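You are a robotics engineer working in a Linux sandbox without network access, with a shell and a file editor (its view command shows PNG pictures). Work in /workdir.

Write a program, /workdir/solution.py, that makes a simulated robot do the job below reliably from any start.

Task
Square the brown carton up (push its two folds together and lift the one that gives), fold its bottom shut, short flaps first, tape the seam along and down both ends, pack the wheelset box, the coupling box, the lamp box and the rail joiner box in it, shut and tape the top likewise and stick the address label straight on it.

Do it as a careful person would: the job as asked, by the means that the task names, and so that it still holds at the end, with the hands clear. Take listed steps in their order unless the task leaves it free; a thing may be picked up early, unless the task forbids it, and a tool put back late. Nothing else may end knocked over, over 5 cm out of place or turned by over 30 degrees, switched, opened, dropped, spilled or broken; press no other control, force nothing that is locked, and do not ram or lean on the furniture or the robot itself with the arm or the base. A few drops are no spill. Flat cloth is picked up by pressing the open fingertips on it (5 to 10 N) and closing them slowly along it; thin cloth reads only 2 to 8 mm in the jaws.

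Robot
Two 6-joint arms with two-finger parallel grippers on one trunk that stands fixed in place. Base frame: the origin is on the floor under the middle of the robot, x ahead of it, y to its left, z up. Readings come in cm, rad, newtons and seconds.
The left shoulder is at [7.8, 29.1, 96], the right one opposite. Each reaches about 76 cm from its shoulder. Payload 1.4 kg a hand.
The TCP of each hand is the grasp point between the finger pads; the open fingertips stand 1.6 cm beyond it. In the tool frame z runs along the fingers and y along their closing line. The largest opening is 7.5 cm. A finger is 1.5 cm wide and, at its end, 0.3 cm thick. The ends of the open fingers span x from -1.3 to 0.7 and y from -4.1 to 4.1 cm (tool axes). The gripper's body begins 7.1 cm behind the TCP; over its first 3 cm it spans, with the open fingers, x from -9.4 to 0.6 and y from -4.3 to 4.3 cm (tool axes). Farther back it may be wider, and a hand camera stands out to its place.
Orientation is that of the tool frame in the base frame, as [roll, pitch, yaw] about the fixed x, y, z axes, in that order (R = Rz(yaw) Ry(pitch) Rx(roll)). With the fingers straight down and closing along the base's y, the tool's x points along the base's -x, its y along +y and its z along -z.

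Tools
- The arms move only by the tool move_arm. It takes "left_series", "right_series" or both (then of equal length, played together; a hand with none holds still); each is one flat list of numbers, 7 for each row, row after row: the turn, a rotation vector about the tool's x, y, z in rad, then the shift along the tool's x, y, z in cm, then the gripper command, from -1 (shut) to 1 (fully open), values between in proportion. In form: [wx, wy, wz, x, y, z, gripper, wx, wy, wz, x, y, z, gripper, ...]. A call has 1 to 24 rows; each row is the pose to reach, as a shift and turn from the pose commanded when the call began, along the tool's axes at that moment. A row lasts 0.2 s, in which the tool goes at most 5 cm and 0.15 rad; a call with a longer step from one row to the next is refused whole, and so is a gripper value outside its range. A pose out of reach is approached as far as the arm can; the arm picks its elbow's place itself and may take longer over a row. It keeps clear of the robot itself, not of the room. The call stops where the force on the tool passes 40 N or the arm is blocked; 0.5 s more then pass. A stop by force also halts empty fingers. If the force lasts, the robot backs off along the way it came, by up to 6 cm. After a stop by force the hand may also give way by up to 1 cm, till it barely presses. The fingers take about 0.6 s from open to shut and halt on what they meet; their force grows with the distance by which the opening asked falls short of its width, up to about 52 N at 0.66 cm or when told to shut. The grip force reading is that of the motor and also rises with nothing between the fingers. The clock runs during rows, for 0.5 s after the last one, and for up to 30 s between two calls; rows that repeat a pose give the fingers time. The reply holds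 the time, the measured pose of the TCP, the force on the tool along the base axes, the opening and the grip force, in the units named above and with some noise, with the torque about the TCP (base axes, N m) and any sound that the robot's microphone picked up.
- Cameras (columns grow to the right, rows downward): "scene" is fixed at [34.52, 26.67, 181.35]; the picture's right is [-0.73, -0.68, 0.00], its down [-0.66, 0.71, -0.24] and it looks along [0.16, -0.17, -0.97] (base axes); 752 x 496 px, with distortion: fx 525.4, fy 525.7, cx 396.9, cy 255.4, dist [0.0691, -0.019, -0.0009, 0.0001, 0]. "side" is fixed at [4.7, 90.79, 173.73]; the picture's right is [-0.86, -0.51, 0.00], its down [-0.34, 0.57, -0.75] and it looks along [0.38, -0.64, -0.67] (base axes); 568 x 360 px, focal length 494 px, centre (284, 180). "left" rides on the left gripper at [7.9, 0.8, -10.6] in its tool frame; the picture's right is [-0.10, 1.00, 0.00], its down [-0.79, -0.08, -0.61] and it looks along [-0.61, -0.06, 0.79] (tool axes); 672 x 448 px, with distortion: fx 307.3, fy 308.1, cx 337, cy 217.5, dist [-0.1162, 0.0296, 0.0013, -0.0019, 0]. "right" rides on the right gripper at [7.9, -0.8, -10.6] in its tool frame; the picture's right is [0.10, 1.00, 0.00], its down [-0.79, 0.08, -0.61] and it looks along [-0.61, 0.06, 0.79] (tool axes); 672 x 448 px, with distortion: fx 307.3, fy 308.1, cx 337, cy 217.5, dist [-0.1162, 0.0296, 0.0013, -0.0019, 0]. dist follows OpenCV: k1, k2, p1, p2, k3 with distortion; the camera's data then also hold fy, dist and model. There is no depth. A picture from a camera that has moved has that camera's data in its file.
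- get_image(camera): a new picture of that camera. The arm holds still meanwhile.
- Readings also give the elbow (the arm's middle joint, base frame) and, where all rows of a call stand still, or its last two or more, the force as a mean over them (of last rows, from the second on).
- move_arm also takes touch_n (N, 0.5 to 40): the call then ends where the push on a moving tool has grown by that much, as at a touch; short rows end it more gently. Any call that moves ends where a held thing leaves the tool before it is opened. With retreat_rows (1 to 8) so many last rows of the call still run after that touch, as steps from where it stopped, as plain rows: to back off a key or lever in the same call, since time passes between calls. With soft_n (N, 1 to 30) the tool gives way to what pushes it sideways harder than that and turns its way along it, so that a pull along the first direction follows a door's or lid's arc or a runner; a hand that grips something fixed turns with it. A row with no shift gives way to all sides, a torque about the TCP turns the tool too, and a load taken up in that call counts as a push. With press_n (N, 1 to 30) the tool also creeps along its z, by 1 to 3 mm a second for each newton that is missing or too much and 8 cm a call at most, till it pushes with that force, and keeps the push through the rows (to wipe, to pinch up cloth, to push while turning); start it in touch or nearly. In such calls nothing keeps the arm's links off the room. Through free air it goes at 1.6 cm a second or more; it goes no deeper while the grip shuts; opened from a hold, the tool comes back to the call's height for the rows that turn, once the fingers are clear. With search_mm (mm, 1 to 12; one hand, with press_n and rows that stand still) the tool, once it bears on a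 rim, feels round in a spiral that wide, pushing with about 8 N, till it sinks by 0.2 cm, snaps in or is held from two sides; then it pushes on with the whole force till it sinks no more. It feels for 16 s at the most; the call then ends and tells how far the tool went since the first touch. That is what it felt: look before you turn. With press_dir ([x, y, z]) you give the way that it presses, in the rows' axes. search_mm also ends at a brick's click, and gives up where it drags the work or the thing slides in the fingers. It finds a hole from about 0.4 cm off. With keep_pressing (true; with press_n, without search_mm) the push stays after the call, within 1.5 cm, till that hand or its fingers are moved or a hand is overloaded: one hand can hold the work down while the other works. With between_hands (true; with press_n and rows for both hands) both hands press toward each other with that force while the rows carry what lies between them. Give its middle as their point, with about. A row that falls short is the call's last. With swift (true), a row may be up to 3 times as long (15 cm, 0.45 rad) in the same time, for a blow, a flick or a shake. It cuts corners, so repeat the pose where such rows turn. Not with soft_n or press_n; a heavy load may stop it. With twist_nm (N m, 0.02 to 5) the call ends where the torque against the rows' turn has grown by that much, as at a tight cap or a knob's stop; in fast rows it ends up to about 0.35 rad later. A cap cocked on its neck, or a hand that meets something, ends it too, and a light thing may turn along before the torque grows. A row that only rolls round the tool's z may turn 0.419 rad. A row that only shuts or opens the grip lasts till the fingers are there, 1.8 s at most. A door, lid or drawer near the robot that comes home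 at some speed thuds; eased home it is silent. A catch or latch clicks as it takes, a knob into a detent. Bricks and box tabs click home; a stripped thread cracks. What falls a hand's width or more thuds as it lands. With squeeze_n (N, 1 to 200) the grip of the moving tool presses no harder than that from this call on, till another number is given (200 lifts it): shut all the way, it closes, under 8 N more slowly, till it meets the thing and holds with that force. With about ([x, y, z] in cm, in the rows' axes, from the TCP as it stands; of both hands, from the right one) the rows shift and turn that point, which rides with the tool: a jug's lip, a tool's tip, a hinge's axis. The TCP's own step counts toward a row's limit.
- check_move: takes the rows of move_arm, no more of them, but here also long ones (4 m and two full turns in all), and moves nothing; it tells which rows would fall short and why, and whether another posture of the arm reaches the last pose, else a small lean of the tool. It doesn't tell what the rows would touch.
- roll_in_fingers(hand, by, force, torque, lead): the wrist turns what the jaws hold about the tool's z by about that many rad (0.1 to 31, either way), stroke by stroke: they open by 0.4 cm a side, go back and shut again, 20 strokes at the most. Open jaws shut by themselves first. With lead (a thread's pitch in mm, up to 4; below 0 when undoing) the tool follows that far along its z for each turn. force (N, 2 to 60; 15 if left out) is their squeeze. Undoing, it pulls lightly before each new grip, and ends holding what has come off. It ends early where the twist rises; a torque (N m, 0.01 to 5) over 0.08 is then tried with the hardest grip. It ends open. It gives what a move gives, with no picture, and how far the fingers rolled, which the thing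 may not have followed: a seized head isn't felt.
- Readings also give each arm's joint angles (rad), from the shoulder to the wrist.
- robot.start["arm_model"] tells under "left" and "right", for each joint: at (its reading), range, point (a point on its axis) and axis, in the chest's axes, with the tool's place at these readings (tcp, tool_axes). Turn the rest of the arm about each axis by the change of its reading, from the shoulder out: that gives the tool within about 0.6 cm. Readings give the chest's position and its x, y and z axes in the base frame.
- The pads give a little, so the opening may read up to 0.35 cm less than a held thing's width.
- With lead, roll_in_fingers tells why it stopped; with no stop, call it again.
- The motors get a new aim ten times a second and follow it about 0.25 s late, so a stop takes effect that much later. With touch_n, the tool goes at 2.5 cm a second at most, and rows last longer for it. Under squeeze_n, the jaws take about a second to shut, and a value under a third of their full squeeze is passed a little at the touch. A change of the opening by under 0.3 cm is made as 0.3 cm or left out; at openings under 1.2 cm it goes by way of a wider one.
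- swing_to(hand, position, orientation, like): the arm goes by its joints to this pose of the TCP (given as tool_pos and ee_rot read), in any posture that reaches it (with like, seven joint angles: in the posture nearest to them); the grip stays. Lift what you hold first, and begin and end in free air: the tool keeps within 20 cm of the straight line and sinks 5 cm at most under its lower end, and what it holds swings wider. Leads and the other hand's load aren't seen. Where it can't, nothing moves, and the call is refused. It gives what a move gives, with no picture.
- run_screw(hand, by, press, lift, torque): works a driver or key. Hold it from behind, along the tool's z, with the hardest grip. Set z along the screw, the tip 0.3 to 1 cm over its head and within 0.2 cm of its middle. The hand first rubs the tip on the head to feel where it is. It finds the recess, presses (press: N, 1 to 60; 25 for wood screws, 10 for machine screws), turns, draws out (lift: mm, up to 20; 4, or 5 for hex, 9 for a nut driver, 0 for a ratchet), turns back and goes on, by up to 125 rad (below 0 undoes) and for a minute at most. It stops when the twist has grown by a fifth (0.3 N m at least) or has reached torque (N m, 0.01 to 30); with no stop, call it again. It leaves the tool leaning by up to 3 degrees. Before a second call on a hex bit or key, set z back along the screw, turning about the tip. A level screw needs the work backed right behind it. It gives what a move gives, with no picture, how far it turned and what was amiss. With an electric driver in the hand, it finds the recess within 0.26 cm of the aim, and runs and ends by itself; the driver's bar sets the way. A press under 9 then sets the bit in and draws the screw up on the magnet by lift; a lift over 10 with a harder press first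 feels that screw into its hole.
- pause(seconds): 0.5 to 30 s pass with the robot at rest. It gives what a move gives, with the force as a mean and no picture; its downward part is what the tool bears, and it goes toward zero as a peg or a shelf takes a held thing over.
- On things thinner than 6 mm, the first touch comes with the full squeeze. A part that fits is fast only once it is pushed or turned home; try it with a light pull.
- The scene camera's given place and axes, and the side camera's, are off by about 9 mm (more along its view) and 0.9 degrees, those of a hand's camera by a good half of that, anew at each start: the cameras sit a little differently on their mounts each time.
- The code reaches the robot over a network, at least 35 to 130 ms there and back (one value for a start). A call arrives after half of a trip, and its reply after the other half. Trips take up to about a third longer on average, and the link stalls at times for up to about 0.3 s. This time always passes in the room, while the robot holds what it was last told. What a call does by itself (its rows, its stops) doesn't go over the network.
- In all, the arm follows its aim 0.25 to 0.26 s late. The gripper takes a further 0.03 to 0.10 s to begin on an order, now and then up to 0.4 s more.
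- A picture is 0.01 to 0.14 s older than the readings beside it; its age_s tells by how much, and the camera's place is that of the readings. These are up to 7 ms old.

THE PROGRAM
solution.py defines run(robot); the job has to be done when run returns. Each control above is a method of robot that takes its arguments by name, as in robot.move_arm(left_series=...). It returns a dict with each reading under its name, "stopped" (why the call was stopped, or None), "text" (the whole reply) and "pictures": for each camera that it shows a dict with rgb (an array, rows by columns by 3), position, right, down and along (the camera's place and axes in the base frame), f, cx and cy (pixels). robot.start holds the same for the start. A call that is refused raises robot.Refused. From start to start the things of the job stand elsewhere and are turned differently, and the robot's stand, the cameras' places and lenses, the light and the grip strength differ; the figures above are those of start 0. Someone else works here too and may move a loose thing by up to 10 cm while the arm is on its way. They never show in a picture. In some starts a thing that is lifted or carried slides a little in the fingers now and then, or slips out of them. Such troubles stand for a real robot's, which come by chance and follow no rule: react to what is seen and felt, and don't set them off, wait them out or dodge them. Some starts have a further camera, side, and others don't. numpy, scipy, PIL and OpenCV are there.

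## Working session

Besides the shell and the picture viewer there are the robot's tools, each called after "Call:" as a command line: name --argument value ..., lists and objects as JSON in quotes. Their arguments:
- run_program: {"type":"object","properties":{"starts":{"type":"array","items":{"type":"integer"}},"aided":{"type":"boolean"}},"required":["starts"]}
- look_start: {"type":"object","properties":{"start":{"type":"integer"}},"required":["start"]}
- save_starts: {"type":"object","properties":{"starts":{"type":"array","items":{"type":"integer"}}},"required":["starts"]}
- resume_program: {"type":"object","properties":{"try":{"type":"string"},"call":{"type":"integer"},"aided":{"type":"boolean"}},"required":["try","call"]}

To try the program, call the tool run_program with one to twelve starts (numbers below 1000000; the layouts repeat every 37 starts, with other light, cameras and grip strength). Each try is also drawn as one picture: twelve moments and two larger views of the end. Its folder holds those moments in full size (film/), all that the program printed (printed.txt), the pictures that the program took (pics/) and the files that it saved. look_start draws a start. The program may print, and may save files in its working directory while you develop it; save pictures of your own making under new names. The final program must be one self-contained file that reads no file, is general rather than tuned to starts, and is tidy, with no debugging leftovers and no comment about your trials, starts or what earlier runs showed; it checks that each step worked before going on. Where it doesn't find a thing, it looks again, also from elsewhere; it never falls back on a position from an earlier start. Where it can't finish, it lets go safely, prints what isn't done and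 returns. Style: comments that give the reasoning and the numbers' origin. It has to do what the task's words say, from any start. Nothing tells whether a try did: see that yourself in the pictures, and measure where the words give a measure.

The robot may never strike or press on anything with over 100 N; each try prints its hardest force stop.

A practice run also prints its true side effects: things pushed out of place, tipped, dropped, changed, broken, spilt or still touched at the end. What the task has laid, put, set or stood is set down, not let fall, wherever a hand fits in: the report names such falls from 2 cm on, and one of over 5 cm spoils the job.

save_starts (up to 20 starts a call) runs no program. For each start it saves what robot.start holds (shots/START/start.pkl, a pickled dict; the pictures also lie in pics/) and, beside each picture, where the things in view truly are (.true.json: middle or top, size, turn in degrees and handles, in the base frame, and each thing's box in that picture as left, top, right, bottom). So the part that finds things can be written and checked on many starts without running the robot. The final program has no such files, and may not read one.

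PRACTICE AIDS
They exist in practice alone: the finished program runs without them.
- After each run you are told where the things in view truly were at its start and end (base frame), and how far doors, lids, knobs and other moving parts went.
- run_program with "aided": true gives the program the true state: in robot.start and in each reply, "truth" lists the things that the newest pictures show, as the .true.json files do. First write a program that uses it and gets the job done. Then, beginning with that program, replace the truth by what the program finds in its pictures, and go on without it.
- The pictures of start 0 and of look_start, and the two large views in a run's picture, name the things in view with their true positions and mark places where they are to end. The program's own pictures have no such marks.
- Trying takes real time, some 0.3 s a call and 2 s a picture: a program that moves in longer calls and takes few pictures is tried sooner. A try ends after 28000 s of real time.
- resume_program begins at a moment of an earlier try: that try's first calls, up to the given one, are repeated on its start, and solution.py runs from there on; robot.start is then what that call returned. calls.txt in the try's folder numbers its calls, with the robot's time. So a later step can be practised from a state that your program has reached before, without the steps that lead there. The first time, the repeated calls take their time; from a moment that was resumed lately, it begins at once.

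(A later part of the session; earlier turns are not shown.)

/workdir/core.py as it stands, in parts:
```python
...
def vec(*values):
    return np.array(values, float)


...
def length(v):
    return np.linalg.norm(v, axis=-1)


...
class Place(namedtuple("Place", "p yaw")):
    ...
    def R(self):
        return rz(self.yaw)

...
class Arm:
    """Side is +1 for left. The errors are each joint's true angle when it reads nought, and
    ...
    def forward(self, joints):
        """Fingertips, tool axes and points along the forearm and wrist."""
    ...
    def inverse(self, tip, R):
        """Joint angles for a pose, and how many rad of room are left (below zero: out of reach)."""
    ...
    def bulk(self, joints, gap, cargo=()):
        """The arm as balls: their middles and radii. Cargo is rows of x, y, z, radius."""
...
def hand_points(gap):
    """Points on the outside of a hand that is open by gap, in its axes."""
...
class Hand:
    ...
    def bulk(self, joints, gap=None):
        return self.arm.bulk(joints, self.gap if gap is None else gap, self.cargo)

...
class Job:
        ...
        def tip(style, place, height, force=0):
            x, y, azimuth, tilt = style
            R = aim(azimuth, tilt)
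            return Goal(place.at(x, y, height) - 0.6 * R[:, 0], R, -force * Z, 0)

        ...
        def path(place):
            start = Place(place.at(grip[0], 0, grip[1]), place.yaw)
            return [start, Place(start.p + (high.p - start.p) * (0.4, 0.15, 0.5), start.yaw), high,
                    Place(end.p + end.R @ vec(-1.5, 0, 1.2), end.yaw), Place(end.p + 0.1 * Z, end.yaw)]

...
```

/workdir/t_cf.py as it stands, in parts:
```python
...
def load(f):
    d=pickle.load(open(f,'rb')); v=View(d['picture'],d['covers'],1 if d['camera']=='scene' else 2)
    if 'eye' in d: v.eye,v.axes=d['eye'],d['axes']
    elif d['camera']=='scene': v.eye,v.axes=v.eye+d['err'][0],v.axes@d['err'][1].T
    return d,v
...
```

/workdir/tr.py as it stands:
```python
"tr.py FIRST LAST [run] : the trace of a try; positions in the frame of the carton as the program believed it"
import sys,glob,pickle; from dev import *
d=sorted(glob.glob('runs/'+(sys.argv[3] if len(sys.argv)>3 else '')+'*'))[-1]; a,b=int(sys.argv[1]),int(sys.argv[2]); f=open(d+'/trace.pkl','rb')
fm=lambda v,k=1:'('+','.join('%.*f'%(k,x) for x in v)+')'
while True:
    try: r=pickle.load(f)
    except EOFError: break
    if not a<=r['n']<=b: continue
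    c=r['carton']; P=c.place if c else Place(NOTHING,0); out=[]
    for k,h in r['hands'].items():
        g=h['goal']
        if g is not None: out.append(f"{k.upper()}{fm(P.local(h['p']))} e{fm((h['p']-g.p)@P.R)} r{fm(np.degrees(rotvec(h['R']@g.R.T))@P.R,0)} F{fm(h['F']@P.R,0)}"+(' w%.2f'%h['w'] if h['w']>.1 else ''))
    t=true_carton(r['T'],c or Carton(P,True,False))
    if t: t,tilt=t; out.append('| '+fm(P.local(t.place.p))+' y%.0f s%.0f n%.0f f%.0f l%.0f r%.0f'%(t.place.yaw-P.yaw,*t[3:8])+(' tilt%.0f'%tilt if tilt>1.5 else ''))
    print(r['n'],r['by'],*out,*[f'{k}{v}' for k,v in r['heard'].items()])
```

Call:
run_program --starts '[1,5,12,20,7,22,30,34]' --aided true

```text
start 1: the program ran to its end; ended at 353 s after 126 calls; force stops 0; side effects: none; picture: runs/081_start1/film.png
truly, at the start (base frame, cm): brown carton middle [43.0, 20.5, 80.2], turned -90.0 degrees; wheelset box middle [40.0, -12.7, 83.1], turned 0.0 degrees; brown carton inside top [39.0, 20.5, 87.6], turned -90.0 degrees; coupling box middle [39.9, -22.1, 82.6], turned 2.0 degrees; lamp box middle [50.3, -12.7, 82.8], turned -2.0 degrees; rail joiner box middle [50.0, -22.1, 82.7], turned -2.0 degrees; address label middle [62.0, -17.5, 88.9], turned -90.0 degrees; spares board middle [51.0, -17.5, 80.7], turned -90.0 degrees; brown carton back bottom flap middle [34.7, 6.0, 81.1], turned to 0.0 degrees (shut 90.0, open 0.0); brown carton right bottom flap middle [35.1, 2.7, 80.4], turned to -0.0 degrees (shut 90.0, open 0.0); brown carton front bottom flap middle [34.7, 20.5, 80.2], turned to 0.0 degrees (shut 90.0, open 0.0); brown carton left bottom flap middle [35.1, 23.8, 80.8], turned to 0.0 degrees (shut 90.0, open 0.0); label feeder middle [64.6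, -17.5, 85.1], turned -90.0 degrees; brown carton back wall middle [43.0, 6.0, 81.1], turned to 178.0 degrees (shut 90.0, open 0.0); brown carton right wall middle [43.0, 2.7, 80.4], turned to 2.0 degrees (shut 90.0, open 0.0); brown carton left wall middle [43.0, 23.8, 80.8], turned to 2.0 degrees (shut 90.0, open 0.0)
truly, at the end (base frame, cm): brown carton middle [47.2, 21.8, 80.2], turned -94.0 degrees; wheelset box middle [40.0, -12.8, 83.1], turned 0.0 degrees; brown carton inside top [43.2, 22.1, 87.6], turned -94.0 degrees; coupling box middle [39.9, -22.1, 82.6], turned 2.0 degrees; lamp box middle [50.3, -12.7, 82.8], turned -2.0 degrees; rail joiner box middle [50.0, -22.1, 82.7], turned -2.0 degrees; address label middle [62.0, -17.5, 88.9], turned -90.0 degrees; red tape gun middle [36.9, 58.9, 82.9], turned 101.0 degrees; brown carton left bottom flap middle [40.1, 33.2, 87.6], turned to 0.0 degrees (shut 90.0, open 0.0); brown carton left wall middle [48.0, 32.6, 87.6], turned to 91.1 degrees (shut 90.0, open 0.0); brown carton back bottom flap middle [39.0, 22.7, 95.0], turned to 0.0 degrees (shut 90.0, open 0.0); brown carton back wall middle [47.2, 22.1, 95.0], turned to 88.9 degrees (shut 90.0, open 0.0); brown carton left top flap middle [55.8, 32.0, 87.6], turned to 0.0 degrees (shut 90.0, open 0.0); brown carton front bottom flap middle [39.0, 22.4, 80.2], turned to 0.1 degrees (shut 90.0, open 0.0); brown carton back top flap middle [55.4, 21.5, 95.0], turned to 0.0 degrees (shut 90.0, open 0.0)
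truly, parts that move: brown carton back bottom flap turns from 90 (shut) to 0 (open) degrees: 0 at the start, 0 to 0 on the way, 0 at the end; brown carton right bottom flap turns from 90 (shut) to 0 (open) degrees: -0 at the start, -0 to 0.1 on the way, 0.1 at the end; brown carton front bottom flap turns from 90 (shut) to 0 (open) degrees: 0 at the start, 0 to 0.1 on the way, 0.1 at the end; brown carton left bottom flap turns from 90 (shut) to 0 (open) degrees: 0 at the start, 0 to 0 on the way, 0 at the end; brown carton back wall turns from 90 (shut) to 0 (open) degrees: 178 at the start, 45 to 178 on the way, 88.9 at the end; brown carton right wall turns from 90 (shut) to 0 (open) degrees: 2 at the start, 2 to 135 on the way, 91.1 at the end; brown carton left wall turns from 90 (shut) to 0 (open) degrees: 2 at the start, 2 to 135 on the way, 91.1 at the end; brown carton right top flap turns from 90 (shut) to 0 (open) degrees: -0 at the start, -0 to -0 on the way, -0 at the end
[0] ## calibrated: things off [0.2 0. ] sd [0.1 0.2] zeros [ 0  0  0  1  1 -1] [ 0  0  0 -1  0  0]
[3] the right hand fell short of its pose.
[3] the right hand fell short of its pose.
[3] the right hand fell short of its pose.
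[3] the right hand fell short of its pose.
[3] FAILED at call 118 Snag('the right hand fell short of its pose') ['attempt:1196']
[3] end call 126 t 352.9 real 404 s

start 5: the program ran to its end; ended at 90 s after 47 calls; force stops 0; side effects: none; picture: runs/081_start5/film.png
truly, at the start (base frame, cm): brown carton middle [43.0, 7.3, 80.2], turned -93.0 degrees; wheelset box middle [40.0, -22.7, 83.1], turned 0.0 degrees; brown carton inside top [39.0, 7.6, 87.6], turned -93.0 degrees; coupling box middle [39.9, -32.1, 82.6], turned 2.0 degrees; lamp box middle [50.3, -22.7, 82.8], turned -2.0 degrees; rail joiner box middle [50.0, -32.1, 82.7], turned -2.0 degrees; address label middle [62.0, -27.5, 88.9], turned -90.0 degrees; red tape gun middle [46.3, 36.6, 82.9], turned 1.0 degrees; brown carton left bottom flap middle [35.3, 11.1, 80.8], turned to 0.0 degrees (shut 90.0, open 0.0); brown carton left wall middle [43.2, 10.6, 80.8], turned to 2.0 degrees (shut 90.0, open 0.0); brown carton front bottom flap middle [34.7, 7.8, 80.2], turned to 0.0 degrees (shut 90.0, open 0.0); brown carton left top flap middle [51.0, 10.1, 80.8], turned to 0.0 degrees (shut 90.0, open 0.0); brown carton front top flap middle [51.2, 6.8, 80.2], turned to 0.0 degrees (shut 90.0, open 0.0); spares board middle [51.0, -27.5, 80.7], turned -90.0 degrees; brown carton back bottom flap middle [33.9, -6.6, 81.1], turned to 0.0 degrees (shut 90.0, open 0.0); brown carton back wall middle [42.1, -7.1, 81.1], turned to 178.0 degrees (shut 90.0, open 0.0)
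truly, at the end (base frame, cm): wheelset box middle [40.0, -22.7, 83.1], turned 0.0 degrees; brown carton inside top [39.0, 7.6, 87.6], turned -93.0 degrees; coupling box middle [39.9, -32.1, 82.6], turned 2.0 degrees; lamp box middle [50.3, -22.7, 82.8], turned -2.0 degrees; rail joiner box middle [50.0, -32.1, 82.7], turned -2.0 degrees; address label middle [62.0, -27.5, 88.9], turned -90.0 degrees; red tape gun middle [36.8, 58.8, 82.9], turned 102.0 degrees; spares board middle [51.0, -27.5, 80.7], turned -90.0 degrees
truly, parts that move: brown carton left bottom flap turns from 90 (shut) to 0 (open) degrees: 0 at the start, 0 to 0 on the way, 0 at the end; brown carton left wall turns from 90 (shut) to 0 (open) degrees: 2 at the start, 2 to 2 on the way, 2 at the end; brown carton front bottom flap turns from 90 (shut) to 0 (open) degrees: 0 at the start, 0 to 0 on the way, 0 at the end; brown carton left top flap turns from 90 (shut) to 0 (open) degrees: 0 at the start, 0 to 0 on the way, 0 at the end; brown carton front top flap turns from 90 (shut) to 0 (open) degrees: 0 at the start, 0 to 0 on the way, 0 at the end; brown carton back bottom flap turns from 90 (shut) to 0 (open) degrees: 0 at the start, 0 to 0 on the way, 0 at the end; brown carton back wall turns from 90 (shut) to 0 (open) degrees: 178 at the start, 178 to 178 on the way, 178 at the end; brown carton back top flap turns from 90 (shut) to 0 (open) degrees: 0 at the start, 0 to 0 on the way, 0 at the end
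[0] ## calibrated: things off [0.1 0.1] sd [0.1 0.1] zeros [-1  0  0 -2  0  0] [ 0  0  0  3  1 -1]
[2] the left hand fell short of its pose.
[2] the left hand fell short of its pose.
[2] the left hand fell short of its pose.
[2] the left hand fell short of its pose.
[2] FAILED at call 42 Snag('the left hand fell short of its pose') ['attempt:1196']
[2] end call 47 t 89.8 real 102 s

start 12: the program ran to its end; ended at 1246 s after 600 calls; force stops 0; side effects: none; picture: runs/081_start12/film.png
truly, at the start (base frame, cm): brown carton middle [49.0, 14.6, 80.2], turned -84.0 degrees; wheelset box middle [50.0, -17.7, 83.1], turned 0.0 degrees; brown carton inside top [45.1, 14.2, 87.6], turned -84.0 degrees; coupling box middle [49.9, -27.1, 82.6], turned 2.0 degrees; lamp box middle [60.3, -17.7, 82.8], turned -2.0 degrees; rail joiner box middle [60.0, -27.1, 82.7], turned -2.0 degrees; address label middle [72.0, -22.5, 88.9], turned -90.0 degrees; brown carton front bottom flap middle [40.8, 13.7, 80.2], turned to 0.0 degrees (shut 90.0, open 0.0); brown carton left bottom flap middle [40.9, 17.0, 80.8], turned to 0.0 degrees (shut 90.0, open 0.0); brown carton back bottom flap middle [42.3, -0.7, 81.1], turned to 0.0 degrees (shut 90.0, open 0.0); brown carton right bottom flap middle [43.1, -3.9, 80.4], turned to -0.0 degrees (shut 90.0, open 0.0); brown carton left wall middle [48.7, 17.8, 80.8], turned to 2.0 degrees (shut 90.0, open 0.0); brown carton back wall middle [50.6, 0.2, 81.1], turned to 178.0 degrees (shut 90.0, open 0.0); brown carton right wall middle [50.9, -3.1, 80.4], turned to 2.0 degrees (shut 90.0, open 0.0); brown carton left top flap middle [56.5, 18.7, 80.8], turned to 0.0 degrees (shut 90.0, open 0.0); brown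 carton front top flap middle [57.2, 15.5, 80.2], turned to 0.0 degrees (shut 90.0, open 0.0)
truly, at the end (base frame, cm): brown carton middle [55.5, 11.5, 84.7], turned -110.0 degrees; wheelset box middle [54.1, 17.5, 82.4], turned 69.0 degrees; brown carton inside top [48.5, 14.1, 80.8], turned -110.0 degrees; coupling box middle [50.0, 8.2, 81.9], turned 69.0 degrees; lamp box middle [48.5, 19.4, 82.1], turned 68.0 degrees; rail joiner box middle [44.7, 9.7, 82.0], turned 68.0 degrees; address label middle [46.1, 14.9, 89.5], turned -21.0 degrees; red tape gun middle [55.9, 39.1, 82.9], turned 2.0 degrees; ballast bowl middle [3.0, 82.0, 83.4], turned -90.0 degrees; brown carton left wall middle [52.2, 24.1, 84.7], turned to 89.8 degrees (shut 90.0, open 0.0); brown carton left top flap middle [50.9, 20.6, 88.9], turned to 89.9 degrees (shut 90.0, open 0.0); brown carton back wall middle [41.5, 16.6, 84.7], turned to 90.2 degrees (shut 90.0, open 0.0); brown carton back top flap middle [45.0, 15.3, 89.3], turned to 90.2 degrees (shut 90.0, open 0.0)
truly, parts that move: brown carton front bottom flap turns from 90 (shut) to 0 (open) degrees: 0 at the start, -0.5 to 90.3 on the way, 90 at the end; brown carton left bottom flap turns from 90 (shut) to 0 (open) degrees: 0 at the start, -0.9 to 139.8 on the way, 89.7 at the end; brown carton back bottom flap turns from 90 (shut) to 0 (open) degrees: 0 at the start, -0.1 to 90.3 on the way, 90 at the end; brown carton right bottom flap turns from 90 (shut) to 0 (open) degrees: -0 at the start, -1.2 to 142.4 on the way, 89.7 at the end; brown carton left wall turns from 90 (shut) to 0 (open) degrees: 2 at the start, 2 to 135 on the way, 89.8 at the end; brown carton back wall turns from 90 (shut) to 0 (open) degrees: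 178 at the start, 45 to 178 on the way, 90.2 at the end; brown carton right wall turns from 90 (shut) to 0 (open) degrees: 2 at the start, 2 to 93.6 on the way, 89.8 at the end; brown carton left top flap turns from 90 (shut) to 0 (open) degrees: 0 at the start, 0 to 129.8 on the way, 89.9 at the end
[0] ## calibrated: things off [0.3 0. ] sd [0.1 0.1] zeros [-1  0  0  1  1  1] [ 0  0  0  0 -1 -2]
[9] a move was stopped: stopped in row 4 (left hand): the held thing left the tool; .
[16] end call 600 t 1246.2 real 1175 s

start 20: the program ran to its end; ended at 1274 s after 587 calls; force stops 0; side effects: none; picture: runs/081_start20/film.png
truly, at the start (base frame, cm): brown carton middle [45.2, 13.0, 80.2], turned -92.0 degrees; wheelset box middle [46.0, -22.9, 83.1], turned -3.0 degrees; brown carton inside top [41.2, 13.1, 87.6], turned -92.0 degrees; coupling box middle [45.4, -32.3, 82.6], turned -1.0 degrees; lamp box middle [56.3, -23.4, 82.8], turned -5.0 degrees; rail joiner box middle [55.5, -32.8, 82.7], turned -5.0 degrees; address label middle [67.7, -28.8, 88.9], turned -93.0 degrees; brown carton left bottom flap middle [37.4, 16.5, 80.8], turned to 0.0 degrees (shut 90.0, open 0.0); brown carton front bottom flap middle [36.9, 13.3, 80.2], turned to 0.0 degrees (shut 90.0, open 0.0); brown carton left wall middle [45.3, 16.2, 80.8], turned to 2.0 degrees (shut 90.0, open 0.0); red tape gun middle [51.0, 36.2, 82.9], turned 4.0 degrees; brown carton left top flap middle [53.1, 16.0, 80.8], turned to 0.0 degrees (shut 90.0, open 0.0); brown carton front top flap middle [53.4, 12.7, 80.2], turned to 0.0 degrees (shut 90.0, open 0.0); brown carton back bottom flap middle [36.4, -1.2, 81.1], turned to 0.0 degrees (shut 90.0, open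 0.0); brown carton back wall middle [44.6, -1.5, 81.1], turned to 178.0 degrees (shut 90.0, open 0.0); brown carton right bottom flap middle [36.7, -4.5, 80.4], turned to -0.0 degrees (shut 90.0, open 0.0)
truly, at the end (base frame, cm): brown carton middle [53.4, 11.1, 84.7], turned -114.0 degrees; wheelset box middle [51.4, 16.8, 82.4], turned 67.0 degrees; brown carton inside top [46.6, 14.1, 80.8], turned -114.0 degrees; coupling box middle [47.4, 7.5, 81.9], turned 70.0 degrees; lamp box middle [46.5, 18.8, 82.1], turned 68.0 degrees; rail joiner box middle [42.4, 9.4, 82.0], turned 68.0 degrees; address label middle [44.2, 15.6, 89.5], turned -24.0 degrees; red tape gun middle [51.0, 36.3, 82.9], turned 5.0 degrees; brown carton left wall middle [50.9, 23.9, 84.7], turned to 89.8 degrees (shut 90.0, open 0.0); brown carton left top flap middle [49.5, 20.5, 88.9], turned to 90.0 degrees (shut 90.0, open 0.0); ballast bowl middle [-2.0, 77.0, 83.4], turned -90.0 degrees; brown carton back wall middle [39.8, 17.1, 84.7], turned to 90.2 degrees (shut 90.0, open 0.0); brown carton back top flap middle [43.2, 15.6, 89.3], turned to 90.3 degrees (shut 90.0, open 0.0); spares board middle [56.7, -28.2, 80.7], turned -93.0 degrees; brown carton left bottom flap middle [49.5, 20.5, 80.5], turned to 89.7 degrees (shut 90.0, open 0.0)
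truly, parts that move: brown carton left bottom flap turns from 90 (shut) to 0 (open) degrees: 0 at the start, 0 to 142 on the way, 89.7 at the end; brown carton front bottom flap turns from 90 (shut) to 0 (open) degrees: 0 at the start, -0.6 to 90.3 on the way, 90 at the end; brown carton left wall turns from 90 (shut) to 0 (open) degrees: 2 at the start, 2 to 135 on the way, 89.8 at the end; brown carton left top flap turns from 90 (shut) to 0 (open) degrees: 0 at the start, 0 to 129.8 on the way, 90 at the end; brown carton front top flap turns from 90 (shut) to 0 (open) degrees: 0 at the start, -0.7 to 90.3 on the way, 90.2 at the end; brown carton back bottom flap turns from 90 (shut) to 0 (open) degrees: 0 at the start, -2.4 to 90.3 on the way, 90 at the end; brown carton back wall turns from 90 (shut) to 0 (open) degrees: 178 at the start, 45 to 178 on the way, 90.2 at the end; brown carton right bottom flap turns from 90 (shut) to 0 (open) degrees: -0 at the start, -1.6 to 143.9 on the way, 89.7 at the end
[0] ## calibrated: things off [ 0.2 -0. ] sd [0.2 0.1] zeros [ 0  0  0 -2  0 -3] [ 0  0  0 -1  0  0]
[3] the right hand fell short of its pose.
[16] end call 587 t 1273.8 real 1170 s

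start 7: the program ran to its end; ended at 645 s after 275 calls; force stops 0; side effects: none; picture: runs/081_start7/film.png
truly, at the start (base frame, cm): brown carton middle [52.4, 20.8, 80.2], turned -105.0 degrees; wheelset box middle [51.7, -17.9, 83.1], turned 0.0 degrees; brown carton inside top [48.6, 21.8, 87.6], turned -105.0 degrees; coupling box middle [51.6, -27.3, 82.6], turned 2.0 degrees; lamp box middle [62.0, -17.9, 82.8], turned -2.0 degrees; rail joiner box middle [61.7, -27.3, 82.7], turned -2.0 degrees; address label middle [73.7, -22.6, 88.9], turned -90.0 degrees; brown carton back bottom flap middle [40.7, 9.0, 81.1], turned to 0.0 degrees (shut 90.0, open 0.0); brown carton right bottom flap middle [40.2, 5.7, 80.4], turned to -0.0 degrees (shut 90.0, open 0.0); brown carton front bottom flap middle [44.4, 23.0, 80.2], turned to 0.0 degrees (shut 90.0, open 0.0); brown carton left bottom flap middle [45.7, 26.0, 80.8], turned to 0.0 degrees (shut 90.0, open 0.0); brown carton back wall middle [48.7, 6.8, 81.1], turned to 178.0 degrees (shut 90.0, open 0.0); brown carton right wall middle [47.8, 3.6, 80.4], turned to 2.0 degrees (shut 90.0, open 0.0); brown carton left wall middle [53.3, 24.0, 80.8], turned to 2.0 degrees (shut 90.0, open 0.0); brown carton back top flap middle [56.6, 4.7, 81.1], turned to 0.0 degrees (shut 90.0, open 0.0); brown carton right top flap middle [55.4, 1.6, 80.4], turned to -0.0 degrees (shut 90.0, open 0.0)
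truly, at the end (base frame, cm): brown carton middle [39.6, 10.2, 91.9], turned -102.0 degrees; wheelset box middle [51.7, -17.9, 83.1], turned 0.0 degrees; brown carton inside top [46.8, 8.6, 95.8], turned -102.0 degrees; coupling box middle [51.6, -27.3, 82.6], turned 2.0 degrees; lamp box middle [62.0, -17.9, 82.8], turned -2.0 degrees; rail joiner box middle [61.7, -27.3, 82.7], turned -2.0 degrees; address label middle [73.7, -22.6, 88.9], turned -90.0 degrees; red tape gun middle [44.7, 58.9, 82.9], turned 101.0 degrees; brown carton left bottom flap middle [48.8, 17.5, 99.5], turned to 21.3 degrees (shut 90.0, open 0.0); brown carton left wall middle [49.1, 18.8, 91.9], turned to 87.8 degrees (shut 90.0, open 0.0); brown carton left top flap middle [49.1, 18.8, 84.0], turned to -1.2 degrees (shut 90.0, open 0.0)
truly, parts that move: brown carton back bottom flap turns from 90 (shut) to 0 (open) degrees: 0 at the start, -1.7 to 0.1 on the way, -1.4 at the end; brown carton right bottom flap turns from 90 (shut) to 0 (open) degrees: -0 at the start, -2 to 131.8 on the way, 74.7 at the end; brown carton front bottom flap turns from 90 (shut) to 0 (open) degrees: 0 at the start, -5.4 to 3 on the way, 1 at the end; brown carton left bottom flap turns from 90 (shut) to 0 (open) degrees: 0 at the start, 0 to 42.7 on the way, 21.3 at the end; brown carton back wall turns from 90 (shut) to 0 (open) degrees: 178 at the start, 45 to 178 on the way, 90.7 at the end; brown carton right wall turns from 90 (shut) to 0 (open) degrees: 2 at the start, 2 to 135 on the way, 89.3 at the end; brown carton left wall turns from 90 (shut) to 0 (open) degrees: 2 at the start, 2 to 135 on the way, 87.8 at the end; brown carton back top flap turns from 90 (shut) to 0 (open) degrees: 0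 at the start, 0 to 6.9 on the way, 6.6 at the end
[0] ## calibrated: things off [0.2 0.1] sd [0.1 0.1] zeros [ 0  0  0  0  0 -3] [0 0 0 0 0 0]
[4] a short flap stands up again.
[4] a short flap stands up again.
[4] a short flap stands up again.
[4] a short flap stands up again.
[4] FAILED at call 272 Snag('a short flap stands up again') ['attempt:1196']
[4] end call 275 t 640.5 real 557 s

start 22: the program ran to its end; ended at 315 s after 128 calls; force stops 0; side effects: none; picture: runs/081_start22/film.png
truly, at the start (base frame, cm): brown carton middle [48.1, 21.7, 80.2], turned -108.0 degrees; wheelset box middle [47.7, -13.0, 83.1], turned -1.0 degrees; brown carton inside top [44.4, 22.9, 87.6], turned -108.0 degrees; coupling box middle [47.5, -22.4, 82.6], turned 1.0 degrees; lamp box middle [58.0, -13.1, 82.8], turned -3.0 degrees; rail joiner box middle [57.6, -22.5, 82.7], turned -3.0 degrees; address label middle [69.6, -18.1, 88.9], turned -91.0 degrees; brown carton back bottom flap middle [35.8, 10.5, 81.1], turned to 0.0 degrees (shut 90.0, open 0.0); brown carton right bottom flap middle [35.1, 7.3, 80.4], turned to -0.0 degrees (shut 90.0, open 0.0); brown carton front bottom flap middle [40.3, 24.3, 80.2], turned to 0.0 degrees (shut 90.0, open 0.0); brown carton left bottom flap middle [41.7, 27.2, 80.8], turned to 0.0 degrees (shut 90.0, open 0.0); brown carton back wall middle [43.6, 7.9, 81.1], turned to 178.0 degrees (shut 90.0, open 0.0); brown carton right wall middle [42.6, 4.8, 80.4], turned to 2.0 degrees (shut 90.0, open 0.0); brown carton left wall middle [49.2, 24.8, 80.8], turned to 2.0 degrees (shut 90.0, open 0.0); brown carton back top flap middle [51.4, 5.3, 81.1], turned to 0.0 degrees (shut 90.0, open 0.0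); brown carton right top flap middle [50.0, 2.3, 80.4], turned to -0.0 degrees (shut 90.0, open 0.0)
truly, at the end (base frame, cm): brown carton middle [48.1, 22.3, 80.2], turned -99.0 degrees; wheelset box middle [47.7, -13.0, 83.1], turned -1.0 degrees; brown carton inside top [44.2, 22.9, 87.6], turned -99.0 degrees; coupling box middle [47.5, -22.4, 82.6], turned 1.0 degrees; lamp box middle [58.0, -13.1, 82.8], turned -3.0 degrees; rail joiner box middle [57.6, -22.5, 82.7], turned -3.0 degrees; address label middle [69.6, -18.1, 88.9], turned -91.0 degrees; red tape gun middle [42.3, 58.7, 82.9], turned 97.0 degrees; brown carton left bottom flap middle [42.0, 34.0, 87.6], turned to 0.0 degrees (shut 90.0, open 0.0); brown carton left wall middle [49.8, 32.7, 87.6], turned to 89.1 degrees (shut 90.0, open 0.0); brown carton back bottom flap middle [39.9, 23.4, 95.0], turned to 0.0 degrees (shut 90.0, open 0.0); brown carton back wall middle [48.1, 22.1, 95.0], turned to 90.9 degrees (shut 90.0, open 0.0); brown carton front bottom flap middle [40.0, 23.6, 80.2], turned to 0.1 degrees (shut 90.0, open 0.0); brown carton left top flap middle [57.6, 31.5, 87.6], turned to 0.0 degrees (shut 90.0, open 0.0); brown carton back top flap middle [56.2, 20.7, 95.0], turned to 0.0 degrees (shut 90.0, open 0.0); brown carton right bottom flap middle [38.6, 12.9, 87.6], turned to -0.0 degrees (shut 90.0, open 0.0)
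truly, parts that move: brown carton back bottom flap turns from 90 (shut) to 0 (open) degrees: 0 at the start, 0 to 0 on the way, 0 at the end; brown carton right bottom flap turns from 90 (shut) to 0 (open) degrees: -0 at the start, -0 to -0 on the way, -0 at the end; brown carton front bottom flap turns from 90 (shut) to 0 (open) degrees: 0 at the start, 0 to 0.1 on the way, 0.1 at the end; brown carton left bottom flap turns from 90 (shut) to 0 (open) degrees: 0 at the start, 0 to 0 on the way, 0 at the end; brown carton back wall turns from 90 (shut) to 0 (open) degrees: 178 at the start, 45 to 178 on the way, 90.9 at the end; brown carton right wall turns from 90 (shut) to 0 (open) degrees: 2 at the start, 2 to 135 on the way, 89.1 at the end; brown carton left wall turns from 90 (shut) to 0 (open) degrees: 2 at the start, 2 to 135 on the way, 89.1 at the end; brown carton back top flap turns from 90 (shut) to 0 (open) degrees: 0 at the start, 0 to 0 on the way, 0 at the end
[0] ## calibrated: things off [ 0.4 -0. ] sd [0.1 0.1] zeros [ 0  0  0  0  2 -5] [ 0  0  0  3 -2  3]
[3] the right hand fell short of its pose.
[3] the right hand fell short of its pose.
[3] the right hand fell short of its pose.
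[3] the right hand fell short of its pose.
[3] FAILED at call 121 Snag('the right hand fell short of its pose') ['attempt:1196']
[3] end call 128 t 314.5 real 330 s

start 30: the program ran to its end; ended at 333 s after 127 calls; force stops 0; side effects: none; picture: runs/081_start30/film.png
truly, at the start (base frame, cm): brown carton middle [45.5, 17.5, 80.2], turned -86.0 degrees; wheelset box middle [40.0, -12.7, 83.1], turned 0.0 degrees; brown carton inside top [41.6, 17.2, 87.6], turned -86.0 degrees; coupling box middle [39.9, -22.1, 82.6], turned 2.0 degrees; lamp box middle [50.3, -12.7, 82.8], turned -2.0 degrees; rail joiner box middle [50.0, -22.1, 82.7], turned -2.0 degrees; address label middle [62.0, -17.5, 88.9], turned -90.0 degrees; brown carton front bottom flap middle [37.3, 16.9, 80.2], turned to 0.0 degrees (shut 90.0, open 0.0); brown carton left bottom flap middle [37.5, 20.2, 80.8], turned to 0.0 degrees (shut 90.0, open 0.0); brown carton back bottom flap middle [38.3, 2.5, 81.1], turned to 0.0 degrees (shut 90.0, open 0.0); brown carton left wall middle [45.3, 20.8, 80.8], turned to 2.0 degrees (shut 90.0, open 0.0); brown carton back wall middle [46.6, 3.1, 81.1], turned to 178.0 degrees (shut 90.0, open 0.0); brown carton left top flap middle [53.1, 21.4, 80.8], turned to 0.0 degrees (shut 90.0, open 0.0); brown carton front top flap middle [53.8, 18.1, 80.2], turned to 0.0 degrees (shut 90.0, open 0.0); brown carton back top flap middle [54.8, 3.7, 81.1], turned to 0.0 degrees (shut 90.0, open 0.0); brown carton right top flap middle [54.7, 0.4, 80.4], turned to -0.0 degrees (shut 90.0, open 0.0)
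truly, at the end (base frame, cm): brown carton middle [48.5, 21.3, 80.2], turned -96.0 degrees; wheelset box middle [40.0, -12.8, 83.1], turned 0.0 degrees; brown carton inside top [44.5, 21.7, 87.6], turned -96.0 degrees; coupling box middle [39.9, -22.1, 82.6], turned 2.0 degrees; lamp box middle [50.3, -12.7, 82.8], turned -2.0 degrees; rail joiner box middle [50.0, -22.1, 82.7], turned -2.0 degrees; address label middle [62.0, -17.5, 88.9], turned -90.0 degrees; red tape gun middle [36.2, 59.1, 82.9], turned 102.0 degrees; brown carton left bottom flap middle [41.7, 32.8, 87.6], turned to -0.0 degrees (shut 90.0, open 0.0); brown carton left wall middle [49.5, 32.0, 87.6], turned to 90.0 degrees (shut 90.0, open 0.0); brown carton back bottom flap middle [40.2, 22.2, 95.0], turned to 0.0 degrees (shut 90.0, open 0.0); brown carton back wall middle [48.5, 21.3, 95.0], turned to 90.0 degrees (shut 90.0, open 0.0); brown carton left top flap middle [57.4, 31.2, 87.6], turned to -0.0 degrees (shut 90.0, open 0.0); brown carton front bottom flap middle [40.2, 22.2, 80.2], turned to 0.1 degrees (shut 90.0, open 0.0); brown carton back top flap middle [56.7, 20.5, 95.0], turned to 0.0 degrees (shut 90.0, open 0.0)
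truly, parts that move: brown carton front bottom flap turns from 90 (shut) to 0 (open) degrees: 0 at the start, 0 to 0.1 on the way, 0.1 at the end; brown carton left bottom flap turns from 90 (shut) to 0 (open) degrees: 0 at the start, 0 to 0 on the way, -0 at the end; brown carton back bottom flap turns from 90 (shut) to 0 (open) degrees: 0 at the start, 0 to 0 on the way, 0 at the end; brown carton left wall turns from 90 (shut) to 0 (open) degrees: 2 at the start, 2 to 135 on the way, 90 at the end; brown carton back wall turns from 90 (shut) to 0 (open) degrees: 178 at the start, 45 to 178 on the way, 90 at the end; brown carton left top flap turns from 90 (shut) to 0 (open) degrees: 0 at the start, 0 to 0 on the way, -0 at the end; brown carton front top flap turns from 90 (shut) to 0 (open) degrees: 0 at the start, 0 to 0.1 on the way, 0.1 at the end; brown carton back top flap turns from 90 (shut) to 0 (open) degrees: 0 at the start, 0 to 0 on the way, 0 at the end
[0] ## calibrated: things off [ 0.  -0.1] sd [0.1 0.1] zeros [ 0  0  0 -1  0  0] [ 0  0  0  4  0 -1]
[3] the right hand fell short of its pose.
[3] the right hand fell short of its pose.
[3] the right hand fell short of its pose.
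[3] the right hand fell short of its pose.
[3] FAILED at call 120 Snag('the right hand fell short of its pose') ['attempt:1196']
[3] end call 127 t 332.7 real 338 s

start 34: the program ran to its end; ended at 1359 s after 660 calls; force stops 0; side effects: none; picture: runs/081_start34/film.png
truly, at the start (base frame, cm): brown carton middle [48.0, 20.5, 80.2], turned -90.0 degrees; wheelset box middle [45.0, -12.7, 83.1], turned 0.0 degrees; brown carton inside top [44.0, 20.5, 87.6], turned -90.0 degrees; coupling box middle [44.9, -22.1, 82.6], turned 2.0 degrees; lamp box middle [55.3, -12.7, 82.8], turned -2.0 degrees; rail joiner box middle [55.0, -22.1, 82.7], turned -2.0 degrees; address label middle [67.0, -17.5, 88.9], turned -90.0 degrees; brown carton front bottom flap middle [39.7, 20.5, 80.2], turned to 0.0 degrees (shut 90.0, open 0.0); brown carton left bottom flap middle [40.1, 23.8, 80.8], turned to 0.0 degrees (shut 90.0, open 0.0); brown carton back bottom flap middle [39.7, 6.0, 81.1], turned to 0.0 degrees (shut 90.0, open 0.0); brown carton right bottom flap middle [40.1, 2.7, 80.4], turned to -0.0 degrees (shut 90.0, open 0.0); brown carton left wall middle [48.0, 23.8, 80.8], turned to 2.0 degrees (shut 90.0, open 0.0); brown carton back wall middle [48.0, 6.0, 81.1], turned to 178.0 degrees (shut 90.0, open 0.0); brown carton right wall middle [48.0, 2.7, 80.4], turned to 2.0 degrees (shut 90.0, open 0.0); brown carton left top flap middle [55.9, 23.8, 80.8], turned to 0.0 degrees (shut 90.0, open 0.0); brown carton front top flap middle [56.3, 20.5, 80.2], turned to 0.0 degrees (shut 90.0, open 0.0)
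truly, at the end (base frame, cm): brown carton middle [51.8, 11.2, 84.7], turned -112.0 degrees; wheelset box middle [49.9, 16.6, 82.4], turned 68.0 degrees; brown carton inside top [44.9, 13.9, 80.8], turned -112.0 degrees; coupling box middle [45.7, 7.5, 81.9], turned 70.0 degrees; lamp box middle [44.7, 18.8, 82.1], turned 68.0 degrees; rail joiner box middle [41.0, 9.4, 82.0], turned 68.0 degrees; address label middle [42.5, 14.4, 89.5], turned -23.0 degrees; red tape gun middle [50.7, 42.7, 82.9], turned 1.0 degrees; brown carton left wall middle [48.9, 23.8, 84.7], turned to 89.8 degrees (shut 90.0, open 0.0); brown carton left top flap middle [47.5, 20.4, 88.9], turned to 90.0 degrees (shut 90.0, open 0.0); brown carton back wall middle [38.0, 16.6, 84.7], turned to 90.2 degrees (shut 90.0, open 0.0); brown carton back top flap middle [41.5, 15.3, 89.3], turned to 90.3 degrees (shut 90.0, open 0.0); brown carton left bottom flap middle [47.5, 20.4, 80.5], turned to 89.7 degrees (shut 90.0, open 0.0)
truly, parts that move: brown carton front bottom flap turns from 90 (shut) to 0 (open) degrees: 0 at the start, -0.1 to 90.3 on the way, 90 at the end; brown carton left bottom flap turns from 90 (shut) to 0 (open) degrees: 0 at the start, 0 to 142.5 on the way, 89.7 at the end; brown carton back bottom flap turns from 90 (shut) to 0 (open) degrees: 0 at the start, -3.3 to 90.3 on the way, 90 at the end; brown carton right bottom flap turns from 90 (shut) to 0 (open) degrees: -0 at the start, -1.7 to 144.5 on the way, 89.7 at the end; brown carton left wall turns from 90 (shut) to 0 (open) degrees: 2 at the start, 2 to 135 on the way, 89.8 at the end; brown carton back wall turns from 90 (shut) to 0 (open) degrees: 178 at the start, 45 to 178 on the way, 90.2 at the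 end; brown carton right wall turns from 90 (shut) to 0 (open) degrees: 2 at the start, 2 to 135 on the way, 89.8 at the end; brown carton left top flap turns from 90 (shut) to 0 (open) degrees: 0 at the start, 0 to 129.9 on the way, 90 at the end
[0] ## calibrated: things off [ 0.4 -0.1] sd [0.2 0.2] zeros [ 0  0  0  0  0 -1] [ 0  0  0  2  0 -2]
[3] the right hand fell short of its pose.
[7] the carton has swung back.
[7] the carton has swung back.
[16] end call 660 t 1358.7 real 1242 s
```

```bash
cd /workdir; for s in 1 5 22 30; do echo == $s; grep -v "^  File\|^    \(return\|self\|raise\|job\|try\|rig\|\^\|~\)" runs/081_start$s/log.txt | sed -n '10,32p' | cut -c1-170; done
```

```text
== 1
[1] call 29 t57 lay the tape gun ready
[2] call 37 t73 square the carton up
    flat carton [46.9 20.9] -3 err [0.1 0. ]
    73 true [47.2 21.9 87.6] -4 s1 n0 f0 l0 rnan tilt 0 | err [0.1 0.2] -1 s-1
[3] call 74 t158 stand the carton bottom up
   !! 79 ["right hand out of reach, approached as far as the arm can: row 1 (row 1: the arm would meet the robot's body; "]
Once more, since the right hand fell short of its pose.
   snag at call 79
    84 true [47.2 21.9 87.6] -4 s1 n0 f0 l0 rnan tilt 0 | err [0.1 0.3] -1 s-1 n+2 f+0 l-2 r+nan
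   !! 89 ["right hand out of reach, approached as far as the arm can: row 1 (row 1: the arm would meet the robot's body; "]
Once more, since the right hand fell short of its pose.
   snag at call 89
    94 true [47.2 21.9 87.6] -4 s1 n0 f0 l0 rnan tilt 0 | err [0.1 0.3] -1 s-1 n+2 f+2 l-2 r+nan
   !! 98 ["right hand out of reach, approached as far as the arm can: row 1 (row 1: the arm would meet the robot's body; "]
Once more, since the right hand fell short of its pose.
   snag at call 98
    104 true [47.2 21.9 87.6] -4 s1 n0 f0 l0 rnan tilt 0 | err [0.1 0.3] -1 s-1 n+2 f+2 l-2 r+nan
   !! 108 ["right hand out of reach, approached as far as the arm can: row 1 (row 1: the arm would meet the robot's body; "]
Once more, since the right hand fell short of its pose.
   snag at call 108
    114 true [47.2 21.9 87.6] -4 s1 n0 f0 l0 rnan tilt 0 | err [0.1 0.3] -1 s-1 n+2 f+2 l-2 r+nan
   !! 118 ["right hand out of reach, approached as far as the arm can: row 1 (row 1: the arm would meet the robot's body; "]
FAILED at call 118 Snag('the right hand fell short of its pose') ['attempt:1196']
== 5
## calibrated: things off [0.1 0.1] sd [0.1 0.1] zeros [-1  0  0 -2  0  0] [ 0  0  0  3  1 -1]
[1] call 29 t57 lay the tape gun ready
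[2] call 37 t74 square the carton up
   !! 38 ['left hand out of reach, approached as far as the arm can: row 16 (row 16: the arm would meet the other arm; sh']
Once more, since the left hand fell short of its pose.
   snag at call 38
   !! 39 ['left hand out of reach, approached as far as the arm can: row 1 (row 1: the arm would meet the other arm; shor']
Once more, since the left hand fell short of its pose.
   snag at call 39
   !! 40 ['left hand out of reach, approached as far as the arm can: row 1 (row 1: the arm would meet the other arm; shor']
Once more, since the left hand fell short of its pose.
   snag at call 40
   !! 41 ['left hand out of reach, approached as far as the arm can: row 1 (row 1: the arm would meet the other arm; shor']
Once more, since the left hand fell short of its pose.
   snag at call 41
   !! 42 ['left hand out of reach, approached as far as the arm can: row 1 (row 1: the arm would meet the other arm; shor']
FAILED at call 42 Snag('the left hand fell short of its pose') ['attempt:1196']
   snag at call 42
Traceback (most recent call last):
core.Snag: the left hand fell short of its pose

== 22
[1] call 29 t57 lay the tape gun ready
[2] call 37 t72 square the carton up
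    flat carton [47.9 21.2] -7 err [ 0.2 -0.2]
    74 true [48.1 22.2 87.6] -9 s-1 n0 f0 l0 rnan tilt 0 | err [ 0.3 -0.1] 0 s+1
[3] call 75 t160 stand the carton bottom up
   !! 80 ["right hand out of reach, approached as far as the arm can: row 2 (row 2: the arm would meet the robot's body; "]
Once more, since the right hand fell short of its pose.
   snag at call 80
    85 true [48.1 22.2 87.6] -9 s-1 n0 f0 l0 r-0 tilt 0 | err [ 0.3 -0.1] 0 s-1 n-15 f-3 l-2 r+0
   !! 90 ["right hand out of reach, approached as far as the arm can: row 2 (row 2: the arm would meet the robot's body; "]
Once more, since the right hand fell short of its pose.
   snag at call 90
    95 true [48.1 22.2 87.6] -9 s-1 n0 f0 l0 r-0 tilt 0 | err [ 0.3 -0.1] 0 s-1 n-15 f-8 l-2 r+0
   !! 100 ["right hand out of reach, approached as far as the arm can: row 1 (row 1: the arm would meet the robot's body; "]
Once more, since the right hand fell short of its pose.
   snag at call 100
    105 true [48.1 22.2 87.6] -9 s-1 n0 f0 l0 r-0 tilt 0 | err [ 0.3 -0.1] 0 s-1 n-15 f-8 l-2 r+0
   !! 110 ["right hand out of reach, approached as far as the arm can: row 2 (row 2: the arm would meet the robot's body; "]
Once more, since the right hand fell short of its pose.
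   snag at call 110
    116 true [48.1 22.2 87.6] -9 s-1 n0 f0 l0 r-0 tilt 0 | err [ 0.3 -0.1] 0 s-1 n-15 f-8 l-2 r+0
   !! 121 ["right hand out of reach, approached as far as the arm can: row 1 (row 1: the arm would meet the robot's body; "]
FAILED at call 121 Snag('the right hand fell short of its pose') ['attempt:1196']
== 30
[1] call 29 t58 lay the tape gun ready
[2] call 37 t74 square the carton up
    flat carton [48.1 19.8] -6 err [-0.1 -0.3]
    73 true [48.5 21.3 87.6] -6 s0 n0 f0 l-0 rnan tilt 0 | err [-0.  -0.1] 0 s+0
[3] call 74 t162 stand the carton bottom up
   !! 79 ["right hand out of reach, approached as far as the arm can: row 2 (row 2: the arm would meet the robot's body; "]
Once more, since the right hand fell short of its pose.
   snag at call 79
    84 true [48.5 21.3 87.6] -6 s0 n0 f0 l-0 rnan tilt 0 | err [ 0.  -0.1] 0 s+0 n-15 f-2 l+0 r+nan
   !! 89 ["right hand out of reach, approached as far as the arm can: row 2 (row 2: the arm would meet the robot's body; "]
Once more, since the right hand fell short of its pose.
   snag at call 89
    95 true [48.5 21.3 87.6] -6 s0 n0 f0 l-0 rnan tilt 0 | err [ 0.  -0.1] 0 s+0 n-15 f-2 l+0 r+nan
   !! 100 ["right hand out of reach, approached as far as the arm can: row 2 (row 2: the arm would meet the robot's body; "]
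Once more, since the right hand fell short of its pose.
   snag at call 100
    106 true [48.5 21.3 87.6] -6 s0 n0 f0 l-0 rnan tilt 0 | err [ 0.  -0.1] 0 s+0 n-15 f-2 l+0 r+nan
   !! 110 ["right hand out of reach, approached as far as the arm can: row 2 (row 2: the arm would meet the robot's body; "]
Once more, since the right hand fell short of its pose.
   snag at call 110
    115 true [48.5 21.3 87.6] -6 s0 n0 f0 l-0 rnan tilt 0 | err [ 0.  -0.1] 0 s+0 n-15 f-2 l+0 r+nan
   !! 120 ["right hand out of reach, approached as far as the arm can: row 2 (row 2: the arm would meet the robot's body; "]
FAILED at call 120 Snag('the right hand fell short of its pose') ['attempt:1196']
```

View /workdir/runs/081_start20/film.png

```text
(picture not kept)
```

```bash
cd /workdir && python3 tr.py 75 82 081_start30 | cut -c1-230; grep -n "^7[89] \|^80 " runs/081_start30/calls.txt | cut -c1-400; python3 - <<'EOF'
import sys,pickle; sys.path.insert(0,'/workdir')
from dev import *
for run,ns in(('081_start30',(78,79)),('081_start1',(78,79)),('081_start22',(79,80)),('081_start5',(38,39))):
  f=open(f'/workdir/runs/{run}/trace.pkl','rb')
  while True:
    try: r=pickle.load(f)
    except EOFError: break
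    if r['n'] in ns:
      for k,side in(('l',1),('r',-1)):
        h=r['hands'][k]; q=Arm(side).inverse(*h['cmd'])[0]; tip,R,L=Arm(side).forward(q)
        print(run,r['n'],k,'tip',tip.round(),'elbow',L[0].round(),'bend',L[4].round(),'wrist',L[5].round(),'cam',(tip+R@vec(10.5,0,-15)).round(),np.degrees(q).round(),h['w'])
EOF
```

```text
75 travel:531 L(-14.2,10.7,-1.9) e(-0.1,0.1,-0.1) r(-0,0,0) F(0,1,0) w4.45 | (0.0,0.1,0.0) y-0 s0 n0 f0 l-0 r0
77 travel:531 R(-14.1,-10.7,-1.7) e(-0.0,0.0,0.1) r(0,-0,0) F(-0,3,0) w4.45 | (0.0,0.1,0.0) y-0 s0 n0 f0 l-0 r0
79 together:1704 L(-12.9,10.8,-3.1) e(-3.6,0.2,1.4) r(0,6,0) F(-0,-2,1) w4.45 R(-13.6,-10.8,-2.3) e(-4.4,-0.1,2.2) r(-0,19,-0) F(-0,-1,0) w4.45 | (0.0,0.1,0.0) y-0 s0 n0 f0 l-0 r0
80 clear_hands:1219 L(-16.1,10.8,1.2) e(-0.0,-0.0,-0.0) r(-0,0,0) F(-1,0,-0) w4.45 | (0.0,0.1,0.0) y-0 s0 n0 f0 l-0 r0
81 clear_hands:1219 R(-16.7,-10.7,1.9) e(0.1,0.1,-0.3) r(-0,-0,0) F(-0,-0,-0) w4.45 | (0.0,0.1,0.0) y-0 s0 n0 f0 l-0 r0
82 travel:531 L(-22.7,31.7,12.3) e(0.0,-0.0,-0.1) r(-0,-0,-0) F(0,0,-1) w4.45 | (0.0,0.1,0.0) y-0 s0 n0 f0 l-0 r0
78:78 181.8 s get_image
79:79 183.3 s move_arm
80:80 185.1 s move_arm
081_start30 79 l tip [40. 33. 83.] elbow [ 15.  32. 124.] bend [ 21.  33. 100.] wrist [27. 34. 96.] cam [22. 34. 81.] [-11.   4. 163. -45.  75.  -8.] 4.45
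081_start30 79 r tip [33. 14. 86.] elbow [ 13.  -8. 121.] bend [ 20.  11. 107.] wrist [ 21.  14. 101.] cam [15. 15. 87.] [-72.  42.  80.  38.  39. -69.] 4.45
081_start1 79 l tip [39. 34. 84.] elbow [ 12.  32. 124.] bend [ 20.  34. 101.] wrist [26. 35. 97.] cam [21. 35. 83.] [-15.  -3. 163. -36.  73. -10.] 4.54
081_start1 79 r tip [33. 12. 85.] elbow [ 14.  -8. 120.] bend [ 21.  11. 107.] wrist [ 22.  14. 100.] cam [15. 14. 87.] [-70.  44.  78.  41.  42. -67.] 4.51
081_start22 80 l tip [41. 34. 83.] elbow [ 15.  33. 124.] bend [ 21.  35. 100.] wrist [27. 37. 96.] cam [23. 36. 82.] [-18.   5. 161. -43.  65.  -9.] 4.47
081_start22 80 r tip [32. 15. 86.] elbow [ 13.  -7. 119.] bend [ 20.  13. 107.] wrist [ 20.  15. 100.] cam [14. 18. 87.] [-72.  47.  72.  46.  39. -79.] 4.47
081_start5 38 l tip [45. 15. 85.] elbow [ 24.  23. 123.] bend [ 43.  15. 111.] wrist [ 45.  14. 104.] cam [31. 16. 98.] [22. 32. 88. 48. 94. 15.] 0.0
081_start5 38 r tip [45. -4. 94.] elbow [ 19. -15. 123.] bend [ 34.   2. 115.] wrist [ 35.   3. 108.] cam [ 42. -10. 111.] [-49.  37.  71.  62.  62.  71.] 7.49
081_start5 39 l tip [44. 15. 85.] elbow [ 24.  23. 123.] bend [ 43.  15. 111.] wrist [ 45.  14. 104.] cam [31. 16. 98.] [22. 32. 88. 48. 94. 15.] 0.0
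081_start5 39 r tip [45. -4. 94.] elbow [ 19. -15. 123.] bend [ 34.   2. 115.] wrist [ 35.   3. 108.] cam [ 42. -10. 111.] [-49.  36.  71.  62.  62.  71.] 7.49
```

```bash
cd /workdir && python3 - <<'EOF'
import sys,pickle; sys.path.insert(0,'/workdir')
from dev import *
def pair(r):
    B=[Arm(s).bulk(Arm(s).inverse(*r['hands'][k]['cmd'])[0],r['hands'][k]['w']) for k,s in(('l',1),('r',-1))]
    (a,ra),(b,rb)=B; D=length(a[:,None]-b)-ra[:,None]-rb; i,j=np.unravel_index(D.argmin(),D.shape); return D.min(),i,j,a[i].round(),b[j].round()
print(len(hand_points(0)))
for run in('081_start5','081_start20','081_start34'):
  f=open(f'/workdir/runs/{run}/trace.pkl','rb'); out=[]
  while True:
    try: r=pickle.load(f)
    except EOFError: break
    out.append((*pair(r),r['n'],r['by']))
  out.sort(key=lambda o:o[0]); seen=set()
  for o in out[:60]:
    if o[-1] not in seen and len(seen)<7: seen.add(o[-1]); print(run,'%.1f'%o[0],*o[1:])
EOF
ls runs/081_start5/pics | tail -3
```

```text
82
081_start5 0.8 86 88 [ 43.  15. 111.] [ 39.   7. 109.] 39 travel:531
081_start5 18.6 85 88 [ 38.  34. 111.] [ 39.   7. 109.] 33 grasp_gun:1409
081_start5 18.6 85 88 [ 38.  34. 111.] [ 39.   7. 109.] 32 grasp_gun:1408
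081_start5 28.1 61 88 [ 40.  39. 102.] [ 39.   7. 109.] 36 let_gun_go:1417
081_start5 29.9 61 88 [40. 39. 96.] [ 39.   7. 109.] 34 slide_gun:1429
081_start5 29.9 61 88 [40. 39. 96.] [ 39.   7. 109.] 35 let_gun_go:1416
081_start20 4.6 1 86 [ 42.  -5. 112.] [ 46. -12. 109.] 200 lay_strip:1931
081_start20 4.7 86 88 [ 45.  19. 111.] [ 39.   7. 109.] 38 travel:531
081_start20 5.4 58 22 [ 45.   8. 103.] [ 47.   3. 102.] 457 roll_flap:1839
081_start20 5.4 1 2 [45.  9. 95.] [46.  4. 97.] 142 roll:1815
081_start20 5.5 1 86 [ 43.  -3. 112.] [ 46. -12. 109.] 201 feel:512
081_start20 5.5 1 53 [ 44.   0. 111.] [ 48.  -2. 107.] 205 feel:519
081_start20 5.9 1 86 [ 43.  -3. 112.] [ 46. -12. 109.] 202 feel:516
081_start34 4.0 1 86 [ 41.  -5. 113.] [ 45. -12. 110.] 238 lay_strip:1931
081_start34 4.7 58 22 [ 44.   8. 103.] [ 45.   3. 103.] 529 roll_flap:1839
081_start34 4.8 1 86 [ 42.  -4. 113.] [ 45. -12. 110.] 239 feel:512
081_start34 4.9 60 28 [ 39.   9. 102.] [ 38.   4. 101.] 533 roll:1815
081_start34 5.1 1 53 [ 42.  -0. 104.] [ 45.  -2. 100.] 597 feel:519
081_start34 5.2 1 86 [ 42.  -4. 113.] [ 45. -12. 110.] 240 feel:516
081_start34 5.8 87 88 [ 45.  20. 112.] [ 39.   7. 109.] 26 travel:531
056_left.png
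057_right.json
057_right.png
```

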